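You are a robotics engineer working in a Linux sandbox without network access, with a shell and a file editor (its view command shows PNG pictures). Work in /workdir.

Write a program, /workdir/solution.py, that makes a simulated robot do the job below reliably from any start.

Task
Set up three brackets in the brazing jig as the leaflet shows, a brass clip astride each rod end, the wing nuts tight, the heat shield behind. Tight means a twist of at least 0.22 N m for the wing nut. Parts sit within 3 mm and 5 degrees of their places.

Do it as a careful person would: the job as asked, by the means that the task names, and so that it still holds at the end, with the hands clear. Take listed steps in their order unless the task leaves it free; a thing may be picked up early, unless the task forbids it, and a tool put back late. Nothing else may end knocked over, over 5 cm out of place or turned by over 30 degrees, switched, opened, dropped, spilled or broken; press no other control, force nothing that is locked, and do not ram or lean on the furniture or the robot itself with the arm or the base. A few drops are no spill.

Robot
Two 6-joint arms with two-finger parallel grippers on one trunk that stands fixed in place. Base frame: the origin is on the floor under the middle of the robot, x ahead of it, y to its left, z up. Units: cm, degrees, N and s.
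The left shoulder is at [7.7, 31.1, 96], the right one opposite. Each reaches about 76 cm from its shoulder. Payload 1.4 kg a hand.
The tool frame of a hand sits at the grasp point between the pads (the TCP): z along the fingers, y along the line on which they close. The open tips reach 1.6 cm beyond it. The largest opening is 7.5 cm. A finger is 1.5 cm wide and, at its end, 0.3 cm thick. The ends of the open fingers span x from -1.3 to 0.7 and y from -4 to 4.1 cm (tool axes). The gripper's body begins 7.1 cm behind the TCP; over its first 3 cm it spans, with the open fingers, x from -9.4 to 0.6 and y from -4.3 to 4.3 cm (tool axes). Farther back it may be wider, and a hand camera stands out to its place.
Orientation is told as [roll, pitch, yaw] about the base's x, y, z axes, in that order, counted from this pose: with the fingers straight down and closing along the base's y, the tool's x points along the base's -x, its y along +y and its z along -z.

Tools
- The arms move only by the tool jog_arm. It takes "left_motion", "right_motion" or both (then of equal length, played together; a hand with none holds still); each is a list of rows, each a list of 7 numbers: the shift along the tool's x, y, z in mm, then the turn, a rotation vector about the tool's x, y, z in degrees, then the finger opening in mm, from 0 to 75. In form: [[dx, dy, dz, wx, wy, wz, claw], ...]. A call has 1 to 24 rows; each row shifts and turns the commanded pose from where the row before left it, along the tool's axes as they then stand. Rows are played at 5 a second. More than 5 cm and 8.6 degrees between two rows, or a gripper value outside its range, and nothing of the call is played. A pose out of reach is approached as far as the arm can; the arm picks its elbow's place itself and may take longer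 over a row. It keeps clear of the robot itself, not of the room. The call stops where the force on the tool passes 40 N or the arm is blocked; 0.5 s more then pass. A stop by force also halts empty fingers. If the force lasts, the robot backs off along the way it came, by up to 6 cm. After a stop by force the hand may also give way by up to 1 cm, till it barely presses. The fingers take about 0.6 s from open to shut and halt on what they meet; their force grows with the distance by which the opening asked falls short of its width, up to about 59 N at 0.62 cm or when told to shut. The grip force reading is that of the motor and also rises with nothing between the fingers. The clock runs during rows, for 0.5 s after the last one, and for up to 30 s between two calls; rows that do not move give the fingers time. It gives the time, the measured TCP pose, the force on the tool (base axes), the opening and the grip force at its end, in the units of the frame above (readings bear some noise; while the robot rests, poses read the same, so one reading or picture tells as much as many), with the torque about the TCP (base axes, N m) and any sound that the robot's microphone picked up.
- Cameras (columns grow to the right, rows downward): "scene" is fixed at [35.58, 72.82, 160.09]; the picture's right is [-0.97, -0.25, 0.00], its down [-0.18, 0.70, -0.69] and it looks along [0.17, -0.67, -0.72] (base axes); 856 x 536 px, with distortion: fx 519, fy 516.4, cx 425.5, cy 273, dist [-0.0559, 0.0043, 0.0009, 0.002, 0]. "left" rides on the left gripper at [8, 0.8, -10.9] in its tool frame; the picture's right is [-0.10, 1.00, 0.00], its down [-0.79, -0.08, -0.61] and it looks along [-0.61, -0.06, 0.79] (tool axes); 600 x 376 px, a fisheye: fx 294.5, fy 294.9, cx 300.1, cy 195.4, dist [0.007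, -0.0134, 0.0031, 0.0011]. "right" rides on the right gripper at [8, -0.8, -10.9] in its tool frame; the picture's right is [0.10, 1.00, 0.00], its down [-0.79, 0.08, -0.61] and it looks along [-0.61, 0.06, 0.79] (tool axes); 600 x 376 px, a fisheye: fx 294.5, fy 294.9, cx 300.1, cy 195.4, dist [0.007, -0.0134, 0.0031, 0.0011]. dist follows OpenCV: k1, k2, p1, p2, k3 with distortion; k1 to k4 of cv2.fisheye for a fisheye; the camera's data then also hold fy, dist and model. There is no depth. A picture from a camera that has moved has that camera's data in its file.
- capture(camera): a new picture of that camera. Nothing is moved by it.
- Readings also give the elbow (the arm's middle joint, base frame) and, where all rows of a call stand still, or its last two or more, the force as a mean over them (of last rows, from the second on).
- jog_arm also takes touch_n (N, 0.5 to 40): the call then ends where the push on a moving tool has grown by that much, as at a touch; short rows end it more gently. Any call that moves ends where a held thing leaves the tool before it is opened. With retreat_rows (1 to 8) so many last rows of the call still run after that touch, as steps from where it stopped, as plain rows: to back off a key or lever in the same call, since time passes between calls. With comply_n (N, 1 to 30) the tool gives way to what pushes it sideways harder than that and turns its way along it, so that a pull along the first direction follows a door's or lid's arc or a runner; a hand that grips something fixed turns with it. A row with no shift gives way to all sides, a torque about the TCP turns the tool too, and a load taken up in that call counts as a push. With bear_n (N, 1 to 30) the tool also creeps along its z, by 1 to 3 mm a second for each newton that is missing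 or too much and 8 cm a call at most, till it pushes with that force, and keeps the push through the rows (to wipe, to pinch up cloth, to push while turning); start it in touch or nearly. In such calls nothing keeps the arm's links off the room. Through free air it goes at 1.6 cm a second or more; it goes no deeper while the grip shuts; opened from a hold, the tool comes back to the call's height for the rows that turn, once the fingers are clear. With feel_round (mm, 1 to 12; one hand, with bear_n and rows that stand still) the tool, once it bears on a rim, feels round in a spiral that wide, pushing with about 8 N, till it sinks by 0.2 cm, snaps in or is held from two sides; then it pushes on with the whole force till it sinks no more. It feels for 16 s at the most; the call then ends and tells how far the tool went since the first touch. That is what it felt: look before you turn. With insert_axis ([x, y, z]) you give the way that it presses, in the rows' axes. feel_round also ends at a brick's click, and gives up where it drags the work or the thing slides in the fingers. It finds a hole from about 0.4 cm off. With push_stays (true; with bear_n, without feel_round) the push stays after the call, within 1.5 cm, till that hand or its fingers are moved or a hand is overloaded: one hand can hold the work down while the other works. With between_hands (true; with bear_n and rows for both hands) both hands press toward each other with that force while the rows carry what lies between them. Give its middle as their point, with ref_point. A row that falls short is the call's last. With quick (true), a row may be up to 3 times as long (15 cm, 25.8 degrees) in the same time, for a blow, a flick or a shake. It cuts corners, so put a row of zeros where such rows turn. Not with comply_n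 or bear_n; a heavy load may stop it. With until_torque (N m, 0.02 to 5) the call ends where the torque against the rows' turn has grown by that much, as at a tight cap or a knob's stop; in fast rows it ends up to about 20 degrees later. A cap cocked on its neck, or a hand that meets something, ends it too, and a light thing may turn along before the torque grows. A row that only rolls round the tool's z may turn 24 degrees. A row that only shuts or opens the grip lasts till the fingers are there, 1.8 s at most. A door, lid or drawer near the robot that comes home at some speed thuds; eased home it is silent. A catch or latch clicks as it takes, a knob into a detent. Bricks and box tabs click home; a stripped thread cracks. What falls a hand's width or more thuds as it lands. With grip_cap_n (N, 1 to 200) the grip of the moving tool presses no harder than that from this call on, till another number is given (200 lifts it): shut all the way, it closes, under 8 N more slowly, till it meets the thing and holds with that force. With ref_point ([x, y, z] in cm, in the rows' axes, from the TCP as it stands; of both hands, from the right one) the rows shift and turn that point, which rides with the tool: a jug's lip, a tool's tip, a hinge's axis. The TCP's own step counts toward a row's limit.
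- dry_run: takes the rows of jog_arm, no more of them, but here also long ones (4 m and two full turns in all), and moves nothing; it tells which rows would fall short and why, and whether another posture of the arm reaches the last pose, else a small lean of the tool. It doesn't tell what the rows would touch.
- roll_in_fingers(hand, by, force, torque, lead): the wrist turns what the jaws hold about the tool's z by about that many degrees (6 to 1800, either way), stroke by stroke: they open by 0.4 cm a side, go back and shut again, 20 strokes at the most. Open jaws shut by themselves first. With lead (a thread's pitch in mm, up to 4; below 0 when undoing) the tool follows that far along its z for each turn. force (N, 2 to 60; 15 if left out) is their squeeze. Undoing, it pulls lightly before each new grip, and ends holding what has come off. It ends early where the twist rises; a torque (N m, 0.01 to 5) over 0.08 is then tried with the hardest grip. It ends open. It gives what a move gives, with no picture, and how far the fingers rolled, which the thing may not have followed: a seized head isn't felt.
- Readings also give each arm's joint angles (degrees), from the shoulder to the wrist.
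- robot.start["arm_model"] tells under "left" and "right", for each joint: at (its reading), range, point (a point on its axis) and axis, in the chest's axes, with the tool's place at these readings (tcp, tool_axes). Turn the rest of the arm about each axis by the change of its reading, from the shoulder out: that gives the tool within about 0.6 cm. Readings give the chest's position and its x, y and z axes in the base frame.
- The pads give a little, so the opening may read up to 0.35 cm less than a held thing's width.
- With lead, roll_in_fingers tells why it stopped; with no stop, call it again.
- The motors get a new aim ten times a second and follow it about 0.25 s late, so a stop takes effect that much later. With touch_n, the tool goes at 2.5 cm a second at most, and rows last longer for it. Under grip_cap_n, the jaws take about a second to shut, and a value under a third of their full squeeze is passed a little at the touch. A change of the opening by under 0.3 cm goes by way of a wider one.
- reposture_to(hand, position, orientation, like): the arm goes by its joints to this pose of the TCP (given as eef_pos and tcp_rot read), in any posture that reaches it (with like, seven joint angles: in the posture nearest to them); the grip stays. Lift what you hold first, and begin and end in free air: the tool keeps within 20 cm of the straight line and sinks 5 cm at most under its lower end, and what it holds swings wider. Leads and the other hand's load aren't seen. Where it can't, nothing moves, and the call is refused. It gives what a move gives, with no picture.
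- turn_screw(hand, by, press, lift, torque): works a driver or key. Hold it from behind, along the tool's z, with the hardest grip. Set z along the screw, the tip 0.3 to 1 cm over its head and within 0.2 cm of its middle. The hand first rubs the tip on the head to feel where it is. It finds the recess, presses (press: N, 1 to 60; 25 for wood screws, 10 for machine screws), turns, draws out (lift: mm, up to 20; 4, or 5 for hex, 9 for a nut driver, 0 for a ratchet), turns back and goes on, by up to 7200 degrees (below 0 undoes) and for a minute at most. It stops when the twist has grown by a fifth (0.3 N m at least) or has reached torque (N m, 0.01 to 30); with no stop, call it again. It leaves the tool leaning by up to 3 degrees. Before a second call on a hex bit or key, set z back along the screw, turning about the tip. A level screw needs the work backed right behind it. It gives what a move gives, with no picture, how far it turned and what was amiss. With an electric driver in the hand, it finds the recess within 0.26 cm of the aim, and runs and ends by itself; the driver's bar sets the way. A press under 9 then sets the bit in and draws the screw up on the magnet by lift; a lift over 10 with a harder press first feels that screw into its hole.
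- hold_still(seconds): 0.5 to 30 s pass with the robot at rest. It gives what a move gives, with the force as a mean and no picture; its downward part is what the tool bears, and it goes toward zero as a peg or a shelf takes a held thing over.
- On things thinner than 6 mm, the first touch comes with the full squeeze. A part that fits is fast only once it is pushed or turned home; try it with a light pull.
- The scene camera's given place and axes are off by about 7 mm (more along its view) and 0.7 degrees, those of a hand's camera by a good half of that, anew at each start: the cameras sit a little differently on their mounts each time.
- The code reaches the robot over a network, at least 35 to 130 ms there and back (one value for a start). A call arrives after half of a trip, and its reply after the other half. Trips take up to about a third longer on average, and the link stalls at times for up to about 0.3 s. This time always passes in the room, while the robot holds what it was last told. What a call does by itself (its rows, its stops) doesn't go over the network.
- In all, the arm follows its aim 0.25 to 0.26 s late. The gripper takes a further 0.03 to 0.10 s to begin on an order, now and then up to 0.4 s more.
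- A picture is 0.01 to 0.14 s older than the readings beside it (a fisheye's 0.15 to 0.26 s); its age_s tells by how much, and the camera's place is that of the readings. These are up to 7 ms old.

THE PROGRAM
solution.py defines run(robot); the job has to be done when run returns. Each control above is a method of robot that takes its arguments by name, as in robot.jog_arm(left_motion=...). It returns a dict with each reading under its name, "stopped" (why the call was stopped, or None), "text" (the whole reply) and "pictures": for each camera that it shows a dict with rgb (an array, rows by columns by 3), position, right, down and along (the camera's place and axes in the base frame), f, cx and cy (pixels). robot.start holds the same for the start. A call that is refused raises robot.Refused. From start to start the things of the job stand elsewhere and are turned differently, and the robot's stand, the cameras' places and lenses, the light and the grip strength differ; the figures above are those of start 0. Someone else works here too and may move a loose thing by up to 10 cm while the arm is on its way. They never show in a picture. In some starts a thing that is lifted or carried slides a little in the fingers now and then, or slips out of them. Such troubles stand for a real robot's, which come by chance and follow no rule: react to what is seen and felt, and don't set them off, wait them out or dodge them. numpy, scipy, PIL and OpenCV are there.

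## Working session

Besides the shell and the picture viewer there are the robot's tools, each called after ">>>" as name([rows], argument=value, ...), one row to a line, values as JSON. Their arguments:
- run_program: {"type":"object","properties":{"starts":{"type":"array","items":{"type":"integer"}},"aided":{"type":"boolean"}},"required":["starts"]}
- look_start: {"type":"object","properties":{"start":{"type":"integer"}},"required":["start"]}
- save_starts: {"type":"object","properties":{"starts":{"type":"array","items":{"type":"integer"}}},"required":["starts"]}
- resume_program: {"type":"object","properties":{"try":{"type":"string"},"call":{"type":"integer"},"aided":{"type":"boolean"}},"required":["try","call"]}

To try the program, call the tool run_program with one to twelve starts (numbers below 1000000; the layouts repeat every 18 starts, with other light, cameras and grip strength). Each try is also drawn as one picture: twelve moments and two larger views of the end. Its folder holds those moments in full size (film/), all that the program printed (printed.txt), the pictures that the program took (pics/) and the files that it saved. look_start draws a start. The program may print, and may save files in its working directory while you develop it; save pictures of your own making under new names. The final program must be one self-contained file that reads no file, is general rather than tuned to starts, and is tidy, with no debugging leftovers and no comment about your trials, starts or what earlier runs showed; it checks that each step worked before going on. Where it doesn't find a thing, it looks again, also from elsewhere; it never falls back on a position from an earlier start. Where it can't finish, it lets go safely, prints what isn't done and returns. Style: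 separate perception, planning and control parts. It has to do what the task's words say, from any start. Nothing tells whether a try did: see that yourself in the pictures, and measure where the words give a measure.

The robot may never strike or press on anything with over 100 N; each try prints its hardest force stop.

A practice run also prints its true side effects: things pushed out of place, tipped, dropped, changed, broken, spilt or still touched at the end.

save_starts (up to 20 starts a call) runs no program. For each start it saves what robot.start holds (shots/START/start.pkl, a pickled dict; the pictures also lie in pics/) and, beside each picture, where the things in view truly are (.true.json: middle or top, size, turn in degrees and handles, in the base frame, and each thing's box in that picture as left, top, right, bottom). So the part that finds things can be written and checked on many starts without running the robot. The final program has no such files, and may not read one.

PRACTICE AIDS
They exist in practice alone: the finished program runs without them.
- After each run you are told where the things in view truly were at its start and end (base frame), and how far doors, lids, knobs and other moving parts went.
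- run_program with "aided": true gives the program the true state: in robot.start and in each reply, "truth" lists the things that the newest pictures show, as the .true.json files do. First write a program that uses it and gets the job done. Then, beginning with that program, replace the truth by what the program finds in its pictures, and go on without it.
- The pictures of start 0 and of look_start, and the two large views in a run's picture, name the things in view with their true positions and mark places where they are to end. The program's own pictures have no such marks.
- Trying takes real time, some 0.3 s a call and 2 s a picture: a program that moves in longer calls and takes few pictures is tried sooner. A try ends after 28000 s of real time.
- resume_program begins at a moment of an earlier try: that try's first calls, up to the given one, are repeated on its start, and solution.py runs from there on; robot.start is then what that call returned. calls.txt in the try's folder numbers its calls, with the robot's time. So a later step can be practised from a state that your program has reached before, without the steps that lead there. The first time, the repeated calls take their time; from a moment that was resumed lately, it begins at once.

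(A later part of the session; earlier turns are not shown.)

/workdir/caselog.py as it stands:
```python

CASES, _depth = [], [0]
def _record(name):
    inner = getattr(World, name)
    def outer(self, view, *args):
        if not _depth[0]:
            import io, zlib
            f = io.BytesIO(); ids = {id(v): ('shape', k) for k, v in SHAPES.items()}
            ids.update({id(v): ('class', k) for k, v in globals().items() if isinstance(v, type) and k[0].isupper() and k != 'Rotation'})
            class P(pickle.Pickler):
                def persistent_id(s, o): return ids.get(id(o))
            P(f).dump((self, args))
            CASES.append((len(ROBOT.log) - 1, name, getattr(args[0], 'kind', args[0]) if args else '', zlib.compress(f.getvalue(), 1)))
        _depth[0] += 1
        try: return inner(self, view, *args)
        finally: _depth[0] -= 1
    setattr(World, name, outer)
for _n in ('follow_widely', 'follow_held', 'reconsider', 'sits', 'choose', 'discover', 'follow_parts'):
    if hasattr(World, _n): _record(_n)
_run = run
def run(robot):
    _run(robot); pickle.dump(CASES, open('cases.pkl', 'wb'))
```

```bash
cd /workdir && ls && wc -l src/*.py && cat build.sh && cat xa.py xb.py && cat devlog.py
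```

```text
__pycache__
bak
build.sh
cal.pkl
cams0.pkl
caselog.py
cases.py
ctl.pkl
dev.py
devlog.py
e.py
ed.py
fing.pkl
jig1.pkl
jig3.pkl
jigs.pkl
lib0.py
looks.py
mkstate.py
mont.py
notes.py
old
ov.py
pf.pkl
pf2.pkl
pics
pv.py
replay.py
rp.py
runs
s.py
shots
sim0.py
solution.py
src
st.py
start0
t22.py
t30.py
t31.py
t40.py
t41.py
t42.py
t43.py
t44.py
t45.py
t46.py
t47.py
t48.py
t49.py
t50.py
v
x9.py
xa.py
xb.py
xc.py
   233 src/a_geometry.py
   202 src/b_models.py
   279 src/c_vision.py
   171 src/d_belief.py
   417 src/e_world.py
   459 src/f_planning.py
   238 src/g_control.py
   346 src/h_job.py
   293 src/i_job.py
  2638 total
#!/bin/bash
# build.sh x1.py : dev build;  build.sh : final build
cd /workdir
if [ -n "$1" ]; then cat src/[a-z]_*.py > solution.py; echo >> solution.py; echo "def run_job(robot): return _job(robot)
_job = globals().get('run')" >> solution.py; cat "$@" devlog.py caselog.py >> solution.py; else cat src/[a-z]_*.py > solution.py; fi
python3 -m py_compile solution.py && wc -l solution.py
def main(robot): run_job(robot)
def main(robot):
    global save
    J=Job(robot);W=J.world;J.scout.survey();J.step('rod');save(J)
    J.scout.search('strap',J.scout.spots('strap')[2:3])
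    for t in W.all('strap'): note('found',t.kind,t.centre,yaw_of(t.pose),np.array(t.merits))
    far=max(W.all('strap'),key=lambda t:t.centre[0])
    for t in W.all('strap'): t.failures=0 if t is far else 20
    try: J.fill('strap',2)
    except Trouble as e: print(e)
    if 'SHIELD' in globals():
        J.fill('sheet',0);save(J)
        J.draw_board(13.0);save(J)
        off=.45*(1 if W.jig.pose[1,3]<-7 else -1)
        def lower(arm,shield,lean):
            end=-1 if off>0 else 1
            level,tipped=in_forks(lean),one_end_in_forks(lean,end)
            J.handler.insert(arm,shield,shifted(tipped,off*Y),2.74-carry(level,shield.shape.corners)[:,2].min(),Handler.AIMS)
            arm.bear_on(W.jig.pose@shifted(level,off*Y),[(11.5*Y,-.5*Z),(-11.5*Y,-.5*Z)]);J.handler.check_hold(arm,shield)
        J.shielder.lower=lower;save=lambda j:0

        try: J.shielder.set_up(W.all('shield')[0])
        except Trouble as e: print(e)
SHIELD=1


import pickle, time, traceback
np.set_printoptions(precision=2, suppress=True, linewidth=200)
class Logged:
    def __init__(s, robot):
        s._r, s.start, s.Refused = robot, robot.start, robot.Refused
        s.log = [('start', {}, s.thin(robot.start))]
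    def thin(s, r):
        r = dict(r)
        if r.get('pictures'): r['pictures'] = {k: {a: b for a, b in v.items() if a != 'rgb'} for k, v in r['pictures'].items()}
        return r
    def __getattr__(s, n):
        def f(**k):
            if len(s.log) > globals().get('MAXCALLS', 1e9): raise SystemError('enough')
            snap(s)
            r = getattr(s._r, n)(**k); s.log.append((n, k, s.thin(r))); return r
        return f
NOTES, STATES, BASE, JOBS, SNAPS = [], {}, [0], [], {}
_init = Job.__init__
def _remember(self, robot): _init(self, robot); JOBS.append(self)
Job.__init__ = _remember
def snap(s):
    if JOBS and s.log[-1][0] == 'capture':
        W = JOBS[-1].world; h = W.hands[s.log[-1][1]['camera']]
        SNAPS[len(s.log) - 1] = (h.side, h.camera.pose, h.tool.pose, h.opening, [(t.kind, t.pose) for t in W.things])
def note(*a):
    NOTES.append((len(ROBOT.log) - 1, a))
def _ids(robot):
    ids = {id(v): ('shape', k) for k, v in SHAPES.items()}; ids[id(robot)] = ('robot', 0)
    ids.update({id(v): ('class', k) for k, v in globals().items() if isinstance(v, type) and k[0].isupper() and k != 'Rotation'})
    return ids
def dumps(J):
    import io, copyreg
    f = io.BytesIO(); ids = _ids(J.arms['left'].robot)
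    class P(pickle.Pickler):
        def persistent_id(s, o): return ids.get(id(o))
    for a in J.arms.values(): a.reply = a.reply and {k: v for k, v in a.reply.items() if k != 'pictures'}
    P(f).dump(J); return f.getvalue()
def save(J):
    if 'ROBOT' in globals(): STATES[BASE[0] + len(ROBOT.log) - 1] = dumps(J); note('saved', BASE[0] + len(ROBOT.log) - 1)
def restore(robot, run, call):
    import io, glob
    class U(pickle.Unpickler):
        def persistent_load(s, p): return SHAPES[p[1]] if p[0] == 'shape' else robot if p[0] == 'robot' else globals()[p[1]]
    BASE[0] = call
    JOBS.append(U(io.BytesIO(pickle.load(open(glob.glob('/workdir/runs/' + run + '/states.pkl')[0], 'rb'))[call])).load())
    return JOBS[-1]
def truth(name, near):
    T = [t for l in ROBOT.log[-1:] for t in l[2].get('truth', []) if name in t['name']]
    T = min(T, key=lambda t: np.linalg.norm(np.array(t['centre']) - near), default=None)
    return T and np.array([*T['centre'], T['yaw'], T['tilt']], float)
def run(robot):
    global ROBOT
    ROBOT = Logged(robot); t = time.time(); c = time.process_time()
    try: main(ROBOT)
    except SystemError: pass
    except Exception: traceback.print_exc(limit=-4)
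    snap(ROBOT); pickle.dump(SNAPS, open('snaps.pkl', 'wb'))
    pickle.dump((ROBOT.log, NOTES), open('log.pkl', 'wb')); pickle.dump(STATES, open('states.pkl', 'wb'))
    print('real %.0f cpu %.0f calls %d' % (time.time() - t, time.process_time() - c, len(ROBOT.log)))
```

```bash
cd /workdir && cat src/h_job.py
```

```text
# =============================================================================
# Control: finding, taking and placing parts
# =============================================================================

class Scout:
    """Takes the hand cameras to where they see what is needed."""

    BOARDS = {"left": "sheet board", "right": "rod board"}
    STOCK = {"left": ("sheet", "clip", "shield"), "right": ("rod", "strap", "nut")}
    # Spots ahead of the jig's middle and toward a board's side, with a turn of the hand toward the jig.
    ROUND_THE_JIG = ((-16, 46, 0), (-17, 13, 0), (16, 20, 25), (-2, 48, 0), (-19, 30, 0), (0, 0, 0), (-17, -10, 0),
                     (16, 40, 0), (-6, -34, 0))

    def __init__(self, world, arms):
        self.world, self.arms = world, arms

    def use(self, side):
        """One arm, with the other one parked."""
        for other, arm in self.arms.items():
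            if other != side:
                arm.park()
        return self.arms[side]

    def look(self, arm):
        """A view from where an arm is, with the arm's errors corrected by it."""
        view = arm.view()
        self.world.follow_fingers(view)
        self.world.follow_fixtures(view)
        return view

    def look_at(self, side, spot, near, turn=0.0, level=84.0):
        arm = self.use(side)
        tool = viewpoint(arm.hand, self.world.terrain(), np.array(spot, float), near, turn, level)
        if tool is None:
            return None
        arm.travel(tool, 7.5)
        return self.look(arm)

    def find_fixture(self, side, kind, spot, height, ys, yaws):
        for turn, ahead, near in ((0, 0, 34), (20, 8, 38), (-20, -6, 30), (0, 4, 42)):
            view = self.look_at(side, spot + ahead * X, near, turn, 93.0)
            if view and self.world.find_fixture(view, kind, height, (36, 72), ys, yaws):
                return
        raise Trouble(f"the {kind} was not found")

    def survey(self):
        """Find the jig, the boards and what lies on them; this also calibrates both arms."""
        world = self.world
        for arm in self.arms.values():
            arm.park()
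        self.find_fixture("left", "jig", np.array([50.0, 0.0, JIG_TOP]), JIG_TOP, (-18, 18), [0])
        for side, sign in (("right", -1), ("left", 1)):
            self.look_at(side, world.jig.centre, 26, 0, 91.0)
            beside = world.jig.pose[:3, 3] + (-5, 34 * sign, BOARD - JIG_TOP)
            self.find_fixture(side, self.BOARDS[side], beside, BOARD, (beside[1] - 12, beside[1] + 12), [-4, 0, 4])
            board = world.all(self.BOARDS[side])[0]
            for ahead in (8, -1, -10):
                view = self.look_at(side, carry(board.pose, ahead * X), 20)
                if view:
                    world.follow_parts(view)
                    for kind in filter(self.missing, self.STOCK[side]):
                        world.discover(view, kind, carry(board.pose, ahead * X), (9, 12), [UPRIGHT])

    def missing(self, kind):
        return KINDS[kind][0] > sum(thing.seat is not None or thing.merit > 0.58 for thing in self.world.all(kind))

    def spots(self, kind):
        """Where to look for a part that has not been seen, the likelier places first, each with a turn of the hand."""
        side = "left" if kind in self.STOCK["left"] else "right"
        sign, jig = 1 if side == "left" else -1, self.world.jig.pose[:3, 3]
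        board = self.world.all(self.BOARDS[side])[0]
        on_board = [(carry(board.pose, ahead * X), 0) for ahead in (-7, 7)]
        round_it = [(jig + (x, sign * y, 0), -sign * turn) for x, y, turn in self.ROUND_THE_JIG]
        spots = round_it[:5] + on_board + round_it[5:] if kind == "strap" else on_board + round_it
        return spots + [(spot, 30 * sign if turn == 0 else 0) for spot, turn in spots]

    def side_for(self, spot):
        return "left" if spot[1] > self.world.jig.centre[1] else "right"

    def look_closely(self, thing):
        """Check how a loose part lies."""
        view, thing.revised = self.look_at(self.side_for(thing.centre), thing.centre, 15), False
        if view:
            self.world.reconsider(view, thing)

    def search(self, kind, spots):
        """Look at spots in turn till a part of a kind shows."""
        world = self.world
        for spot, turn in spots:
            spot = np.r_[spot[:2], world.terrain().at(spot)]
            view = self.look_at(self.side_for(spot), spot, 22, turn, 86.0)
            if view:
                world.follow_parts(view)
                for attitudes in [UPRIGHT], KINDS[kind][2][1:]:
                    found = world.discover(view, kind, spot, (24, 24) if kind == "strap" else (12, 12), attitudes, True)
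                    for thing in found:
                        if thing.merit < 0.72:
                            self.look_closely(thing)
                    if found and any(thing in world.things for thing in found):
                        return True
                    if found:
                        break
        return False

    def search_near(self, thing):
        """Look for a part round the place where it was lost."""
        aside = ((0, 0, 0), (-6, 0, 30), (0, 8, -30), (0, -8, 30), (6, 0, -30))
        return self.search(thing.kind, [(thing.centre + (x, y, 0), turn) for x, y, turn in aside])

    def sits(self, arm, thing, seat):
        """Whether a part is seen on a seat, from where an arm is or else from a better place."""
        if self.world.sits(self.look(arm), thing, seat):
            return True
        view = self.look_at(arm.side, thing.centre, 14, 20)
        return view is not None and self.world.sits(view, thing, seat)


class Slider:
    """Slides the boards, and parts that cannot be gripped where they lie, along the table."""

    PRESS = 2.5
    MOST_SLIDES = 6

    def __init__(self, world, scout):
        self.world, self.scout = world, scout
        self.homes, self.slides = {}, 0

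    def shift_board(self, board, goal):
        """Take a board by a rib and slide it till its middle is at a goal."""
        world, handle = self.world, HANDLES[board.kind]
        for _ in range(3):
            shift = (goal - board.pose[:3, 3]) * (1, 1, 0)
            grip = board_grip(world, board, shift) if np.linalg.norm(shift) > 1.2 else None
            if grip is None:
                break
            arm = self.scout.use(handle.side)
            arm.travel(shifted(board.pose @ grip, Handler.HOVER * Z), handle.opening)
            self.scout.look(arm)
            arm.reach(shifted(board.pose @ grip, 0.1 * Z))
            arm.set_claw(handle.width - 0.58)
            note("handle", arm.hand.opening)
            if abs(arm.hand.opening - handle.width) < 0.35:
                start = arm.tool
                arm.drag(shift)
                world.slide(board, arm.tool @ inverse(start), start)
            arm.set_claw(handle.opening)
            arm.rise(Handler.HOVER)
            self.scout.look_at(handle.side, board.centre, 28)
            note("board", board.pose[:3, 3], yaw_of(board.pose))
        return np.linalg.norm((goal - board.pose[:3, 3])[:2]) < 2.0

    def draw(self, board, ahead):
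        """Draw a board near, if what lies some way ahead of its middle is far to reach."""
        self.homes.setdefault(board, board.pose[:3, 3].copy())
        self.shift_board(board, board.pose[:3, 3] + board_shift(self.world, board, ahead))

    def restore(self, board):
        """Put a board back where it stood. Tells if it is there."""
        return board not in self.homes or self.shift_board(board, self.homes[board])


class Handler:
    """Takes a part and puts it down."""

    HOVER = 2.5
    SQUEEZE = 0.4
    SLIDE = spread_of((0.4, 0.02, 0.4), (1.5, 8.0, 1.5))
    # How far above its place a part first meets the jig.
    ENTRY = {"sheet": 1.0, "rod": 1.1, "clip": 0.6, "strap": 2.15, "nut": 0.48}
    # From how far above its place it finds its own way.
    ENOUGH = {"sheet": 0.55, "shield": 0.6}
    # Where to aim, try by try: toward the wrist, since a part that is pressed skids away from it, and sideways.
    AIMS = ((0.06, 0), (0.03, 0), (0.2, 0), (-0.12, 0), (0.05, 0.17), (0.05, -0.17))

    def __init__(self, world, scout):
        self.world, self.scout = world, scout

    def approach(self, thing, leg):
        """Bring the open fingers round a part; they are lined up before they pass its top."""
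        world, arm = self.world, self.scout.use(leg.side)
        planned, grasp = thing.pose, inverse(thing.pose) @ leg.tool
        top = carry(planned, thing.shape.corners)[:, 2].max()
        entry = min(top - carry(leg.tool, finger_points(leg.opening))[:, 2].min(), 1.3)
        arm.travel(shifted(leg.tool, self.HOVER * Z), leg.opening)
        for height, shift in ((entry + 0.45, 0.8), (0.0, 1.0)):
            if not world.reconsider(self.scout.look(arm), thing):
                raise Trouble(f"a {thing.kind} is not where it was seen")
            if distance(thing.pose @ grasp, planned @ grasp) > shift or angle_between(thing.pose, planned) > 10 * shift:
                raise Trouble(f"a {thing.kind} lies otherwise than it seemed")
            if height:
                arm.reach(shifted(thing.pose @ grasp, height * Z))

        def miss():
            return carry(thing.pose @ grasp, PAD[0]) - carry(arm.tool, PAD[0])

        pressed = arm.sink(miss, entry, 0.2, 0.4)
        if miss()[2] < -0.25:
            pressed = arm.sink(miss, entry, 0.2, 0.4)
        if is_rolled(thing, leg.tool):
            # The lower finger stays on the table as it closes.
            arm.swing([shifted(thing.pose @ grasp, -0.15 * Z)] * 2, press=0.8)
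            note("rolled", miss())
        elif pressed > 0.3:
            arm.relax()
        return arm

    def pick(self, thing, leg):
        world, arm, kind, width = self.world, self.approach(thing, leg), thing.kind, leg.grasp.width
        rolled = is_rolled(thing, leg.tool)
        arm.set_claw({"clip": 0.6, "shield": 0.5}.get(kind, width - self.SQUEEZE))
        opening = arm.hand.opening
        note("grip", kind, width, opening, arm.reply[arm.side + "_grip_force"], pose_step(inverse(thing.pose @ leg.grasp.tool) @ arm.tool))
        if opening < arm.claw + 0.12:
            arm.set_claw(leg.opening)
            arm.rise(self.HOVER)
            raise Trouble(f"the fingers missed a {kind}")
        crosswise = kind == "clip" and tilt_of(thing.pose) < 15 and (opening > 1.035) != (width > 1.1)
        world.take_hold(arm.hand, thing, leg.grasp.tool if opening < width + 0.07 or crosswise else None)
        if crosswise:
            thing.turn_axes(flat_pose(0, 0, 0, 90))
        if rolled:
            thing.loosen(spread_of(0.15, 10.0), pose(carry(arm.tool, PAD[0])))
        arm.rise(self.HOVER + (kind == "shield"))
        self.check_hold(arm, thing)
        return arm

    def check_hold(self, arm, thing):
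        """Look where a held part is now; it may have slid in the fingers."""
        view = self.scout.look(arm)
        thing.loosen(spread_of((0.03, 0.01, 0.03), (0.1, 0.7, 0.1)), arm.tool)
        if thing.kind == "shield":
            fit = self.world.follow(view, thing, 0.6)
        else:
            fit = self.world.follow_widely(view, thing, self.SLIDE, arm.tool)
        note("held", thing.kind, fit and fit.merit, pose_step(thing.local))

    def insert(self, arm, thing, local, entry, aims):
        """Bring a held part down to a pose of the jig's frame and leave it pressed there."""
        jig = self.world.jig

        def tool_for(height):
            return shifted(jig.pose @ local, height * Z + aside) @ inverse(thing.local)

        def miss():
            way = (jig.pose @ local - thing.pose)[:3, 3]
            return way + aside * np.clip(-way[2] / min(entry, 0.6), 0, 1)

        aside = np.zeros(3)
        if arm.hand.readings_for(tool_for(0))[1] < -1:
            raise Trouble(f"the {thing.kind} has shifted too far in the fingers")
        arm.travel(tool_for(entry + 2.2))
        self.check_hold(arm, thing)
        for inward, sideways in aims:
            wristward = unit((arm.hand.base.pose - arm.tool)[:3, 3] * (1, 1, 0))
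            aside = inward * wristward + sideways * np.cross(Z, wristward)
            for _ in range(3):
                if arm.hand.readings_for(tool_for(0))[1] < -1:
                    raise Trouble(f"the {thing.kind} has shifted too far in the fingers")
                arm.reach(tool_for(entry + 0.7))
                self.check_hold(arm, thing)
                note("miss", -miss(), pose_step(inverse(jig.pose @ local) @ thing.pose)[3:])
                if np.linalg.norm(miss()[:2]) < 0.5 and angle_between(thing.pose, jig.pose @ local) < 2.5:
                    break
            arm.sink(miss, entry, 0.1)
            self.check_hold(arm, thing)
            note("down", pose_step(inverse(jig.pose @ local) @ thing.pose))
            if -miss()[2] < self.ENOUGH.get(thing.kind, 0.25) and angle_between(thing.pose, jig.pose @ local) < 7:
                return
            arm.reach(tool_for(entry + 1.5))
            thing.loosen(0.1 * self.SLIDE, arm.tool)
            self.check_hold(arm, thing)
        raise Trouble(f"a {thing.kind} would not go in")

    def release(self, arm, thing):
        if np.abs(arm.aim - arm.readings).max() > 1.0:
            arm.relax()
        self.world.let_go(thing, self.world.jig)
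        arm.set_claw(opening_for(arm.hand.opening + 0.1))
        arm.rise(self.HOVER)

    def bring(self, arm, thing, goal):
        """Bring a held part down on a level spot, or onto a seat where it is not to stay."""
        local = inverse(self.world.jig.pose) @ goal
        if any(distance(local, seat) < 0.3 for seat in seats(thing.kind)):
            self.insert(arm, thing, local, self.ENTRY.get(thing.kind, 2.8), self.AIMS)
        else:
            self.insert(arm, thing, local, 2.0 if thing.kind == "shield" else 0.1, self.AIMS[:1])

    def put_back(self, arm, thing, origin, tool):
        """Let go of a held part where it was taken, or else with the hand where it was then."""
        try:
            self.bring(arm, thing, origin)
        except Trouble:
            if not arm.held:
                raise
            arm.travel(shifted(tool, (self.HOVER + 1) * Z))
            arm.sink(lambda: (tool - arm.tool)[:3, 3], self.HOVER, 1.0, 0.4)
        self.release(arm, thing)
        self.world.reconsider(self.scout.look(arm), thing)

    def onward(self, arm, thing, leg, goal):
        """Where to bring a part that has been taken: as was planned, unless it lies otherwise in the fingers."""
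        as_planned = alike(thing.kind, thing.local, inverse(leg.grasp.tool), 0.35, 8)
        as_planned &= angle_between(thing.local, inverse(leg.grasp.tool)) < 90
        if not as_planned or arm.hand.readings_for(leg.goal @ inverse(thing.local))[1] < 1:
            leg = Carrier(self.world, thing).best(goal)
        if leg is None:
            raise Trouble(f"a {thing.kind} is held awkwardly")
        return leg.goal

    def start_thread(self, arm, nut):
        """Twist a held nut onto its stud, as far as the arm can follow."""
        foot, tools = nut.pose[:3, 3], []
        upright = pose(foot, rot(Z, yaw_of(nut.pose))) @ inverse(nut.local)
        for angle in range(7, 120, 7):
            tools.append(turned(upright, rot(Z, -angle), foot))
        free = np.isfinite(tool_costs(arm.hand, self.world.terrain(), np.array(tools), *np.full((2, len(tools)), arm.hand.opening + 1.2)))
        note("twist", 7 * np.r_[free, False].argmin())
        arm.swing(tools[:max(np.r_[free, False].argmin(), 8)], press=0.6, until_torque=0.4)

    def move(self, thing, leg, index):
        """Take a part and put it on a seat, or down on the way there."""
        world, kind, origin, place = self.world, thing.kind, thing.pose, landing(thing.kind, index)
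        jig_then, arm = world.jig.pose, self.pick(thing, leg)
        try:
            goal = self.onward(arm, thing, leg._replace(goal=world.jig.pose @ inverse(jig_then) @ leg.goal), world.jig.pose @ place)
            final = distance(goal, world.jig.pose @ place) < 0.1
            if final:
                self.insert(arm, thing, inverse(world.jig.pose) @ goal, self.ENTRY[kind], self.AIMS)
            else:
                self.bring(arm, thing, goal)
        except Trouble:
            if arm.held:
                self.put_back(arm, thing, origin, leg.tool)
            raise
        if final and kind == "nut":
            self.start_thread(arm, thing)
        self.release(arm, thing)
        if not final:
            world.reconsider(self.scout.look(arm), thing)
        elif self.scout.sits(arm, thing, place):
            thing.seat = index
        else:
            raise Trouble(f"a {kind} does not sit right")
```

```bash
cd /workdir && cat src/i_job.py
```

```text
# =============================================================================
# Control: the wing nuts, the heat shield and the whole job
# =============================================================================

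class Tightener:
    """Runs a wing nut down stroke by stroke, with the hand swinging round the stud."""

    TORQUE = 0.45
    LIFT = 2.0

    def __init__(self, world, scout):
        self.world, self.scout = world, scout

    def gauge(self, arm, nut, seat, expected):
        """How high a nut is seen over its seat; None if it is not seen on its stud."""
        jig = self.world.jig
        poses = [jig.pose @ seat @ flat_pose(0, 0, expected, yaw) for yaw in range(0, 180, 15)]
        seen = self.world.choose(self.scout.look(arm), nut, poses, spread_of(0.1, 4.0))
        *aside, height = (inverse(jig.pose @ seat) @ nut.pose)[:3, 3]
        note("nut", pose_step(inverse(jig.pose @ seat) @ nut.pose), tilt_of(nut.pose))
        return height if seen and np.linalg.norm(aside) < 0.25 else None

    def tighten(self, nut):
        world, seat, height = self.world, seats("nut")[nut.seat], THREAD
        sweep = best_sweep(world, nut, carry(world.jig.pose @ seat, np.zeros(3)))
        if sweep is None:
            raise Trouble("a nut is out of reach")
        arm = self.scout.use(sweep.side)

        def grip(azimuth, lift=0.0):
            return nut_grip(carry(world.jig.pose @ seat, (max(height, 0) + lift) * Z), azimuth, sweep.tilt)

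        def way_to(azimuth, step, lift=0.0):
            now = yaw_of(arm.tool @ pose(turn=DOWN))
            return [grip(angle, lift) for angle in np.linspace(now, azimuth, 2 + int(abs(now - azimuth) / step))]

        def twist(step, claw=None, **options):
            arm.swing(way_to(sweep.last, step)[1:], claw, until_torque=self.TORQUE, **options)
            note("stroke", arm.hand.opening, yaw_of(arm.tool @ pose(turn=DOWN)), arm.reply[arm.side + "_moment"][2])
            return arm.stopped_by("torque grew")

        arm.travel(grip(sweep.first, self.LIFT), NUT_OPENING)
        firm, doubts = False, 0
        for stroke in range(45):
            if firm or stroke % 4 == 0:
                seen = self.gauge(arm, nut, seat, max(height, 0))
                if firm and seen is not None and seen < 0.15:
                    return
                height, doubts = height if seen is None else seen, doubts + (firm or seen is None)
                if doubts > 3:
                    break
            arm.reach(grip(sweep.first))
            firm = twist(12, 0.0, quick=True) and twist(5)
            height -= 0.05
            arm.relax() if firm else None
            arm.set_claw(NUT_OPENING)
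            back = way_to(sweep.first, 18, self.LIFT)
            arm.swing([between(arm.tool, back[0], 0.5), back[0], *back, back[-1]], quick=True)
        raise Trouble("a nut would not run down tight")


class Shielder:
    """Stands the heat shield in the forks."""

    def __init__(self, world, scout, handler):
        self.world, self.scout, self.handler = world, scout, handler

    def right(self, arm, shield, plan):
        """Push a shield that leans in the forks upright with the near finger, so that it drops in."""
        jig = self.world.jig
        first, start = arm.tool, near_tip(arm.tool, 1.3)
        self.world.let_go(shield, jig)
        for share, opening in ((0.3, 2.3), (0.65, 2.8), (1.0, RIGHTING_OPENING)):
            last = jig.pose @ righting_tool(plan.grip, plan.last_lean, opening)
            tool = between(first, last, share)
            tip = start + share * (near_tip(last, opening) - start)
            arm.reach(shifted(tool, tip - near_tip(tool, opening)), 1.5 * Arm.GENTLE, opening)
            note("right", carry(inverse(jig.pose), near_tip(arm.tool, opening)))
        for _ in range(3):
            short = near_tip(last, opening) - near_tip(arm.tool, opening)
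            if short[0] > 0.1:
                arm.creep(short)
        arm.reach(shifted(arm.tool, 3.5 * unit(Z - arm.tool[:3, 2])))
        shield.restart(jig.pose @ seats("shield")[0], spread_of(*PLAY["shield"]))

    def lower(self, arm, shield, lean):
        """Put one end into its fork and push it against the wall there, so that the other end clears its own."""
        jig, end = self.world.jig, 1 if arm.side == "left" else -1
        level, tipped, corner = in_forks(lean), one_end_in_forks(lean, end), end * SHIELD_END * Y
        entry = 2.74 - carry(level, shield.shape.corners)[:, 2].min()
        self.handler.insert(arm, shield, shifted(tipped, -0.45 * end * Y), entry, Handler.AIMS)
        arm.bear_on(jig.pose @ tipped, [(corner, 4 * end * Y - 2 * Z)])
        note("wall", pose_step(inverse(jig.pose @ tipped) @ shield.pose))
        arm.bear_on(jig.pose @ level, [(corner, 3 * end * Y - 1.5 * Z), (-corner, -Z)])
        note("level", pose_step(inverse(jig.pose @ level) @ shield.pose))
        arm.bear_on(jig.pose @ level, [(corner, -0.5 * Z), (-corner, -0.5 * Z)])
        self.handler.check_hold(arm, shield)
        note("level", pose_step(inverse(jig.pose @ level) @ shield.pose))

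    def push_home(self, shield):
        """Push the raised end of a cocked shield off the wall of its fork."""
        world, end = self.world, 1 if shield.local[2, 1] > 0 else -1
        push = end_push(world, shield, end)
        if push is None:
            raise Trouble("the shield is cocked, and its raised end is out of reach")
        arm, touch, inward = self.scout.use(push[0]), inverse(shield.pose) @ push[1], -end * world.jig.pose[:3, 1]
        arm.travel(shifted(shield.pose @ touch, 2.0 * Z - 1.2 * inward), 0.0)
        world.follow(self.scout.look(arm), shield)
        arm.reach(shifted(shield.pose @ touch, -0.6 * inward))
        lap = end * (inverse(world.jig.pose) @ shield.pose)[1, 3]
        joints = arm.hand.readings_for(shifted(shield.pose @ touch, max(lap, 0.2) * inward))[0]
        aim = joints + arm.give(joints, PAD[0], 2.0 * inward)
        arm.play([*np.linspace(arm.aim, aim, 9)[1:], aim, aim])
        note("push", end, lap, pose_step(inverse(shield.pose @ touch) @ arm.tool))
        arm.reach(shifted(arm.tool, -1.5 * inward))

    def carry_over(self, shield):
        """Take the shield out of its holders and put it into the forks."""
        world, handler = self.world, self.handler
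        plan, origin = plan_shield(world, shield), shield.pose
        if plan is None:
            raise Trouble("the shield is out of reach")
        note("shield", plan.side, plan.grip[:3, 3], plan[2:])
        tool = leaned(shield.pose, plan.first_lean, SHIELD_TOP - 1) @ plan.grip
        arm = handler.pick(shield, Leg(plan.side, Grasp(plan.grip, 1.2, 0.0), tool, 3.0, None, 0.0))
        save(JOBS[-1])
        try:
            self.lower(arm, shield, plan.lean)
        except Trouble:
            if arm.held:
                handler.put_back(arm, shield, origin, tool)
            raise
        if plan.lean > 5:
            self.right(arm, shield, plan)
        else:
            handler.release(arm, shield)
        save(JOBS[-1])

    def locate(self, shield):
        """See whether the shield stands in the forks or in its holders, first where it was last."""
        world = self.world
        jig, board = world.jig, world.all("sheet board")[0]
        places = [(jig, [seats("shield")[0], cocked(1), cocked(-1)]), (board, [IN_HOLDERS])]
        places.sort(key=lambda place: distance(place[0].pose @ place[1][0], shield.pose))
        for (fixture, poses), turn in itertools.product(places, (-15, 15)):
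            view = self.scout.look_at("left", carry(fixture.pose @ poses[0], shield.shape.middle), 24, turn)
            if view and world.recognise(view, shield, fixture, poses, spread_of((0.1, 0.25 if fixture is jig else 1.2, 0.1), 1.0)):
                return fixture
        raise Trouble("the shield stands neither in its holders nor in the forks")

    def set_up(self, shield):
        world, problem = self.world, "the shield would not sit"
        for _ in range(7):
            in_jig = self.locate(shield) is world.jig
            note("shield seen", in_jig, pose_step(shield.local))
            if in_jig and alike("shield", shield.local, seats("shield")[0], 0.28, 2.5):
                shield.seat = 0
                return
            try:
                if in_jig:
                    self.push_home(shield)
                else:
                    self.carry_over(shield)
            except Trouble as trouble:
                note("trouble", str(trouble))
                problem = str(trouble)
        raise Trouble(problem)


class Job:
    """The steps of the leaflet."""

    def __init__(self, robot):
        self.world = World(robot.start)
        self.arms = {side: Arm(robot, self.world, side) for side in SHOULDERS}
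        self.scout = Scout(self.world, self.arms)
        self.handler = Handler(self.world, self.scout)
        self.tightener = Tightener(self.world, self.scout)
        self.shielder = Shielder(self.world, self.scout, self.handler)
        self.slider = Slider(self.world, self.scout)
        self.undone = {}

    def next_move(self, kind, index):
        """A loose part and the first leg of its way to a seat."""
        world, spots, checked = self.world, iter(self.scout.spots(kind)), []
        while True:
            move = next_leg(world, kind, world.jig.pose @ landing(kind, index))
            if move is not None:
                return move
            doubted = [thing for thing in world.loose(kind) if thing not in checked]
            if doubted:
                checked.append(doubted[0])
                self.scout.look_closely(doubted[0])
            elif not self.scout.search(kind, spots):
                raise Trouble(f"a {kind} lies out of reach" if world.loose(kind) else f"no further {kind} was found")

    def fill(self, kind, index):
        """Bring a part to one seat."""
        save(self)
        for _ in range(10):
            thing, leg = self.next_move(kind, index)
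            note("leg", kind, index, leg.side, leg.cost, thing.centre, 180 - tilt_of(leg.tool), leg.grasp.width)
            try:
                self.handler.move(thing, leg, index)
            except Trouble as trouble:
                note("trouble", str(trouble))
                thing.failures += 1
            if thing.seat is not None:
                return thing
            if thing not in self.world.things:
                self.scout.search_near(thing)
        raise Trouble(f"a {kind} would not sit")

    def step(self, kind):
        """One step of the leaflet, at each station where the steps before it were done."""
        for index, seat in enumerate(seats(kind)):
            station = station_of(seat)
            if station in self.undone or any(thing.seat == index for thing in self.world.all(kind)):
                continue
            try:
                thing = self.fill(kind, index)
                if kind == "nut":
                    save(self)
                    self.tightener.tighten(thing)
                if kind == "sheet" and self.world.loose(kind):
                    self.slider.draw(self.world.all("sheet board")[0], PEDESTALS[-1] - 1.5)
            except Trouble as trouble:
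                self.undone[station] = f"from its {kind} on: {trouble}"

    def inspect(self, *kinds):
        """Look over the stations again; gives the parts that are no longer seen on their seats."""
        world, amiss = self.world, []
        for station, y in STATION_NAMES.items():
            doubted = [thing for thing in world.all(*kinds)
                       if thing.seat is not None and station_of(seats(thing.kind)[thing.seat]) == station]
            for turn in (0, 25):
                view = doubted and self.scout.look_at("left" if y > -1 else "right", carry(world.jig.pose, (-3, y, 1)), 16, turn)
                if view:
                    doubted = [thing for thing in doubted if not world.sits(view, thing, seats(thing.kind)[thing.seat])]
            amiss += doubted
        note("amiss", [thing.kind for thing in amiss])
        return amiss

    def mend_clips(self):
        for _ in range(2):
            amiss = self.inspect("clip")
            if not amiss:
                return
            for clip in amiss:
                clip.seat = None
            self.step("clip")

    def do(self):
        self.scout.survey()
        for kind in ("sheet", "rod", "clip"):
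            self.step(kind)
        self.mend_clips()
        self.step("strap")
        self.slider.restore(self.world.all("rod board")[0])
        self.step("nut")
        self.mend_clips()
        save(self)
        try:
            self.slider.draw(self.world.all("sheet board")[0], IN_HOLDERS[0, 3])
            self.shielder.set_up(self.world.all("shield")[0])
        except Trouble as trouble:
            self.undone["the heat shield"] = str(trouble)
        save(self)
        for thing in self.inspect("sheet", "rod", "clip", "strap"):
            self.undone.setdefault(station_of(seats(thing.kind)[thing.seat]), f"its {thing.kind} seems out of place")

    def tidy(self):
        """Put the boards back and take the hands away."""
        for board in self.world.all(*HANDLES):
            if not self.slider.restore(board):
                self.undone["the " + board.kind] = "it is not back in its place"
        for arm in self.arms.values():
            arm.park()


def run(robot):
    job = Job(robot)
    for part in (job.do, job.tidy):
        try:
            part()
        except Trouble as trouble:
            job.undone["the job" if part == job.do else "tidying up"] = str(trouble)
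    for what, why in job.undone.items():
        print(f"Not done: {what}, {why}.")
    if not job.undone:
        print("The three brackets are set up, the nuts are tight and the shield stands behind them.")
```

```bash
cd /workdir && cat src/g_control.py
```

```text
# =============================================================================
# Control: moving an arm by its joints, and looking
# =============================================================================

class Trouble(Exception):
    """A step did not work, and the arm is free to try again."""


class Arm:
    """Drives one arm. Its aim is kept as joint angles, since friction makes each joint trail on its own.

    A joint rests short of its aim by its lag, so the aim is led in the sense in which the joint is to move.
    """

    LAG = np.array([0.06, 0.25, 0.12, 0.68, 0.58, 0.65])
    STIFFNESS = np.array([80.0, 80.0, 80.0, 10.0, 10.0, 10.0])
    PARKED = np.array([15.0, -25.0, 100.0, 75.0, 0.0, 0.0])
    FAST, BRISK, SLOW, GENTLE = 1.0, 0.5, 0.2, 0.07

    def __init__(self, robot, world, side):
        self.robot, self.world, self.side = robot, world, side
        self.hand = world.hands[side]
        self.aim, self.claw, self.reply = None, 7.5, None
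        self.lead = np.zeros(6)
        self.parked = False

    @property
    def readings(self):
        return self.hand.joints.readings

    @property
    def tool(self):
        return self.hand.tool.pose

    @property
    def held(self):
        return next((thing for thing in self.world.things if thing.parent is self.hand.tool), None)

    def give(self, joints, point, force):
        """How far the aim has to lie beyond some joint angles for a point of the tool frame to exert a force."""
        twists = joint_twists(joints)
        levers = np.degrees(twists[:3]) + np.cross(twists[3:].T, carry(tool_pose(joints), point)).T
        return np.degrees(force @ levers / 100 / self.STIFFNESS)

    def bearing(self, joints, force):
        """As give, for a force upward on the held part or else at the finger tips."""
        held = self.held
        return self.give(joints, carry(held.local, held.shape.middle) if held else PAD[0], force * Z)

    def call(self, name, **arguments):
        try:
            self.reply = getattr(self.robot, name)(**arguments)
        except self.robot.Refused as refusal:
            raise Trouble(f"the {self.side} arm refused a move: {refusal}")
        for hand in self.world.hands.values():
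            hand.take(self.reply)

    def stopped_by(self, words):
        return words in (self.reply["stopped"] or "")

    def check_grip(self):
        held = self.held
        if held and (self.hand.opening < self.claw + 0.08 or self.stopped_by("left the tool")):
            self.world.lose(held)
            raise Trouble(f"a {held.kind} slipped out of the fingers")

    def reposture(self, joints):
        """Go straight to some joint angles; this also tells what the aim is."""
        tool = tool_pose(joints)
        angles = Rotation.from_matrix(tool[:3, :3] @ DOWN.T).as_euler("xyz", degrees=True)
        self.call("reposture_to", hand=self.side, position=(tool[:3, 3] + SHOULDERS[self.side]).tolist(),
                  orientation=angles.tolist())
        self.aim = np.array(joints, float)

    def play(self, aims, claw=None, **options):
        """Play one row for each aim, or more if it is far. Tells whether all were played."""
        self.claw = self.claw if claw is None else float(np.clip(claw, 0, 7.5))
        self.parked = False
        aims = np.clip(aims, JOINT_LIMITS[0] + 1, JOINT_LIMITS[1] - 1)
        tools, longest = [tool_pose(self.aim)], 2.9 if options.get("quick") else 0.97
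        for a, b in zip([self.aim, *aims], aims):
            pace = max(distance(tool_pose(a), tool_pose(b)) / 5.0, angle_between(tool_pose(a), tool_pose(b)) / 8.6)
            count = math.ceil(1.3 * pace / longest) if pace > longest else 1
            tools += [tool_pose(aim) for aim in np.linspace(a, b, count + 1)[1:]]
        rows = [[*(pose_step(inverse(a) @ b) * (10, 10, 10, 1, 1, 1)).tolist(), 10 * self.claw]
                for a, b in zip(tools, tools[1:])]
        for first in range(0, len(rows), 24):
            self.call("jog_arm", **{self.side + "_motion": rows[first:first + 24]}, **options)
            played = not self.reply["stopped"] and "short by" not in self.reply["text"]
            if not played:
                break
        self.aim = aims[-1] if played else self.readings.copy()
        self.check_grip()
        return played

    def glide(self, legs, claw=None):
        """Pass through (readings, speed) legs, easing in and out."""
        aims, last, weight = [self.aim], self.readings, WEIGHTS[self.held.kind] if self.held else 0.0
        for goal, speed in legs:
            share = np.clip((goal - last) / 1.0, -1, 1)
            self.lead = share * self.LAG + (1 - np.abs(share)) * self.lead
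            tools = [tool_pose(last + (goal - last) * share) for share in np.linspace(0, 1, 7)]
            pace = max(max(distance(a, b) / 4.2, angle_between(a, b) / 7.4) for a, b in zip(tools, tools[1:]))
            count = max(1, math.ceil(6 * pace / speed))
            way = [last + (goal - last) * k / count for k in range(len(aims) > 1, count + 1)]
            aims += [joints + self.lead + self.bearing(joints, weight) for joints in way]
            last = goal
        ease = 4 if max(speed for _, speed in legs) > self.SLOW else 2
        aims = np.array([aims[0]] * (ease - 1) + aims + [aims[-1]] * (ease - 1))
        return self.play([aims[k:k + ease].mean(0) for k in range(1, len(aims) - ease + 1)], claw)

    def line(self, start, tool, speed):
        """Legs that take the tool straight from where some readings have it to a pose."""
        first = self.hand.tool_at(start)
        count = math.ceil(max(distance(first, tool) / 4.0, 1))
        return [(self.hand.readings_for(between(first, tool, (k + 1) / count))[0], speed) for k in range(count)]

    def reach(self, tool, speed=SLOW, claw=None):
        return self.glide(self.line(self.readings, tool, speed), claw)

    def rise(self, height, claw=None):
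        return self.reach(self.hand.tool_at(raised(self.hand, self.readings, self.tool[2, 3] + height)), claw=claw)

    def swing(self, tools, claw=None, press=0.0, **options):
        """Set the fingers, then pass through tool poses, one in each row, pressing down with some force."""
        way = [self.readings] + [self.hand.readings_for(tool)[0] for tool in tools]
        aims = [b + np.clip(b - a, -1, 1) * self.LAG + self.bearing(b, -press) for a, b in zip(way, way[1:])]
        return self.play([self.aim] * (claw is not None) + aims, claw, **options)

    def bear_on(self, where, pushes):
        """Bring the held part slowly to a pose at which some of its points exert forces."""
        held = self.held
        joints = self.hand.readings_for(where @ inverse(held.local))[0]
        aim = joints + self.bearing(joints, WEIGHTS[held.kind])
        aim += sum(self.give(joints, carry(held.local, point), force) for point, force in pushes)
        return self.play([*np.linspace(self.aim, aim, 9)[1:], aim, aim])

    def creep(self, shift):
        """Move the aim by a small step, whatever the tool touches."""
        first, count = self.hand.tool_at(self.aim), 1 + math.ceil(np.linalg.norm(shift) / 0.4)
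        return self.play([self.hand.readings_for(shifted(first, shift * (k + 1) / count))[0] for k in range(count)])

    def relax(self):
        """Stop pressing."""
        return self.play([self.readings.copy()])

    def sink(self, miss, entry, tolerance, press=0.8):
        """Go down in steps till miss(), the way that is left to a goal, has no depth; tell how far the aim has run ahead.

        It goes on below the height entry over the goal only when it is in line to within a tolerance.
        Where it is held up it presses by the joints, since a lower aim alone would also push outward.
        """
        pressed, blocked = 0.0, False
        for step in range(16):
            way = miss()
            height, aside = -way[2], np.linalg.norm(way[:2])
            room = height - entry
            if height < 0.06 or pressed > press:
                break
            if blocked:
                drop = 0.3
            elif room < -0.25:
                drop = min(height + 0.03, 0.7)
            elif aside < tolerance + 0.015 * step and room < 0.6:
                drop = min(height, max(room, 0) + 0.45)
            else:
                drop = np.clip(room - 0.25, 0.0, 0.8)
            if blocked:
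                played = self.play([self.aim + self.bearing(self.readings, -0.5)] * 2)
            else:
                played = self.creep(np.r_[0.6 * way[:2], -drop])
            if not played:
                break
            sunk = height + miss()[2]
            pressed += drop - sunk
            blocked = drop > 0.25 and sunk < 0.45 * drop and height - sunk < entry + 0.3
            note("sink", -miss(), pressed)
        return pressed

    def press_down(self, force):
        """Press on what lies just under the finger tips."""
        return self.play([*np.linspace(self.aim, self.readings + self.bearing(self.readings, -force), 5)[1:]])

    def drag(self, shift, press=0.0):
        """Move what the fingers hold or press on along the table, with as much force as that takes."""
        start, length, ahead = self.tool, np.linalg.norm(shift), unit(shift)
        gone, step, pull = 0.0, 1.0, 1.5
        for _ in range(25):
            goal = min(gone + step, length)
            joints = self.hand.readings_for(shifted(start, goal * ahead))[0]
            if not self.play(list(np.linspace(self.aim, joints + self.give(joints, PAD[0], pull * ahead - press * Z), 5)[1:])):
                break
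            before, gone = gone, (self.tool - start)[:3, 3] @ ahead
            step, pull = np.clip(1.0 + gone - before, 1.0, 3.0), pull + 1.1 * (goal - gone)
            note("drag", gone, pull, pose_step(inverse(start) @ self.tool))
            if gone > length - 0.4 or pull > 15:
                break
        self.relax()

    def travel(self, tool, claw=None):
        """Rise, swing over everything and come down to a pose."""
        hand, goal, held = self.hand, self.hand.readings_for(tool)[0], self.held
        points = np.r_[finger_points(hand.opening), finger_points(claw or hand.opening), BODY_POINTS]
        if held:
            points = np.r_[points, carry(held.local, held.shape.samples[0][::5])]
        for _ in range(2):
            if np.abs(self.aim - self.readings).max() > 3.0:
                note("resync", self.aim - self.readings)
                self.reposture(self.readings + self.bearing(self.readings, 0.5))
            first, last = route(hand, self.world.terrain(), self.readings, goal, points)
            legs = self.line(self.readings, hand.tool_at(first), self.BRISK) + [(last, self.FAST)]
            if self.glide(legs + self.line(last, tool, self.BRISK), claw):
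                if distance(self.tool, tool) > 2.5:
                    note("resync", pose_step(inverse(tool) @ self.tool))
                    self.reposture(goal)
                return
            self.rise(5.0)
        raise Trouble(f"the {self.side} arm is blocked")

    def park(self):
        """Go up and back, out of the other arm's way."""
        joints = self.PARKED * (1 if self.side == "left" else -1, 1, 1, 1, 1, 1)
        if not self.parked:
            if self.aim is not None:
                self.travel(self.hand.tool_at(joints))
            self.reposture(joints)
        self.parked = True

    def set_claw(self, claw):
        return self.play([self.aim] * 2, claw)

    def view(self):
        """Come to rest and take a picture."""
        self.call("hold_still", seconds=0.5)
        self.check_grip()
        return View(self.robot.capture(camera=self.side)["pictures"][self.side], self.hand)
```

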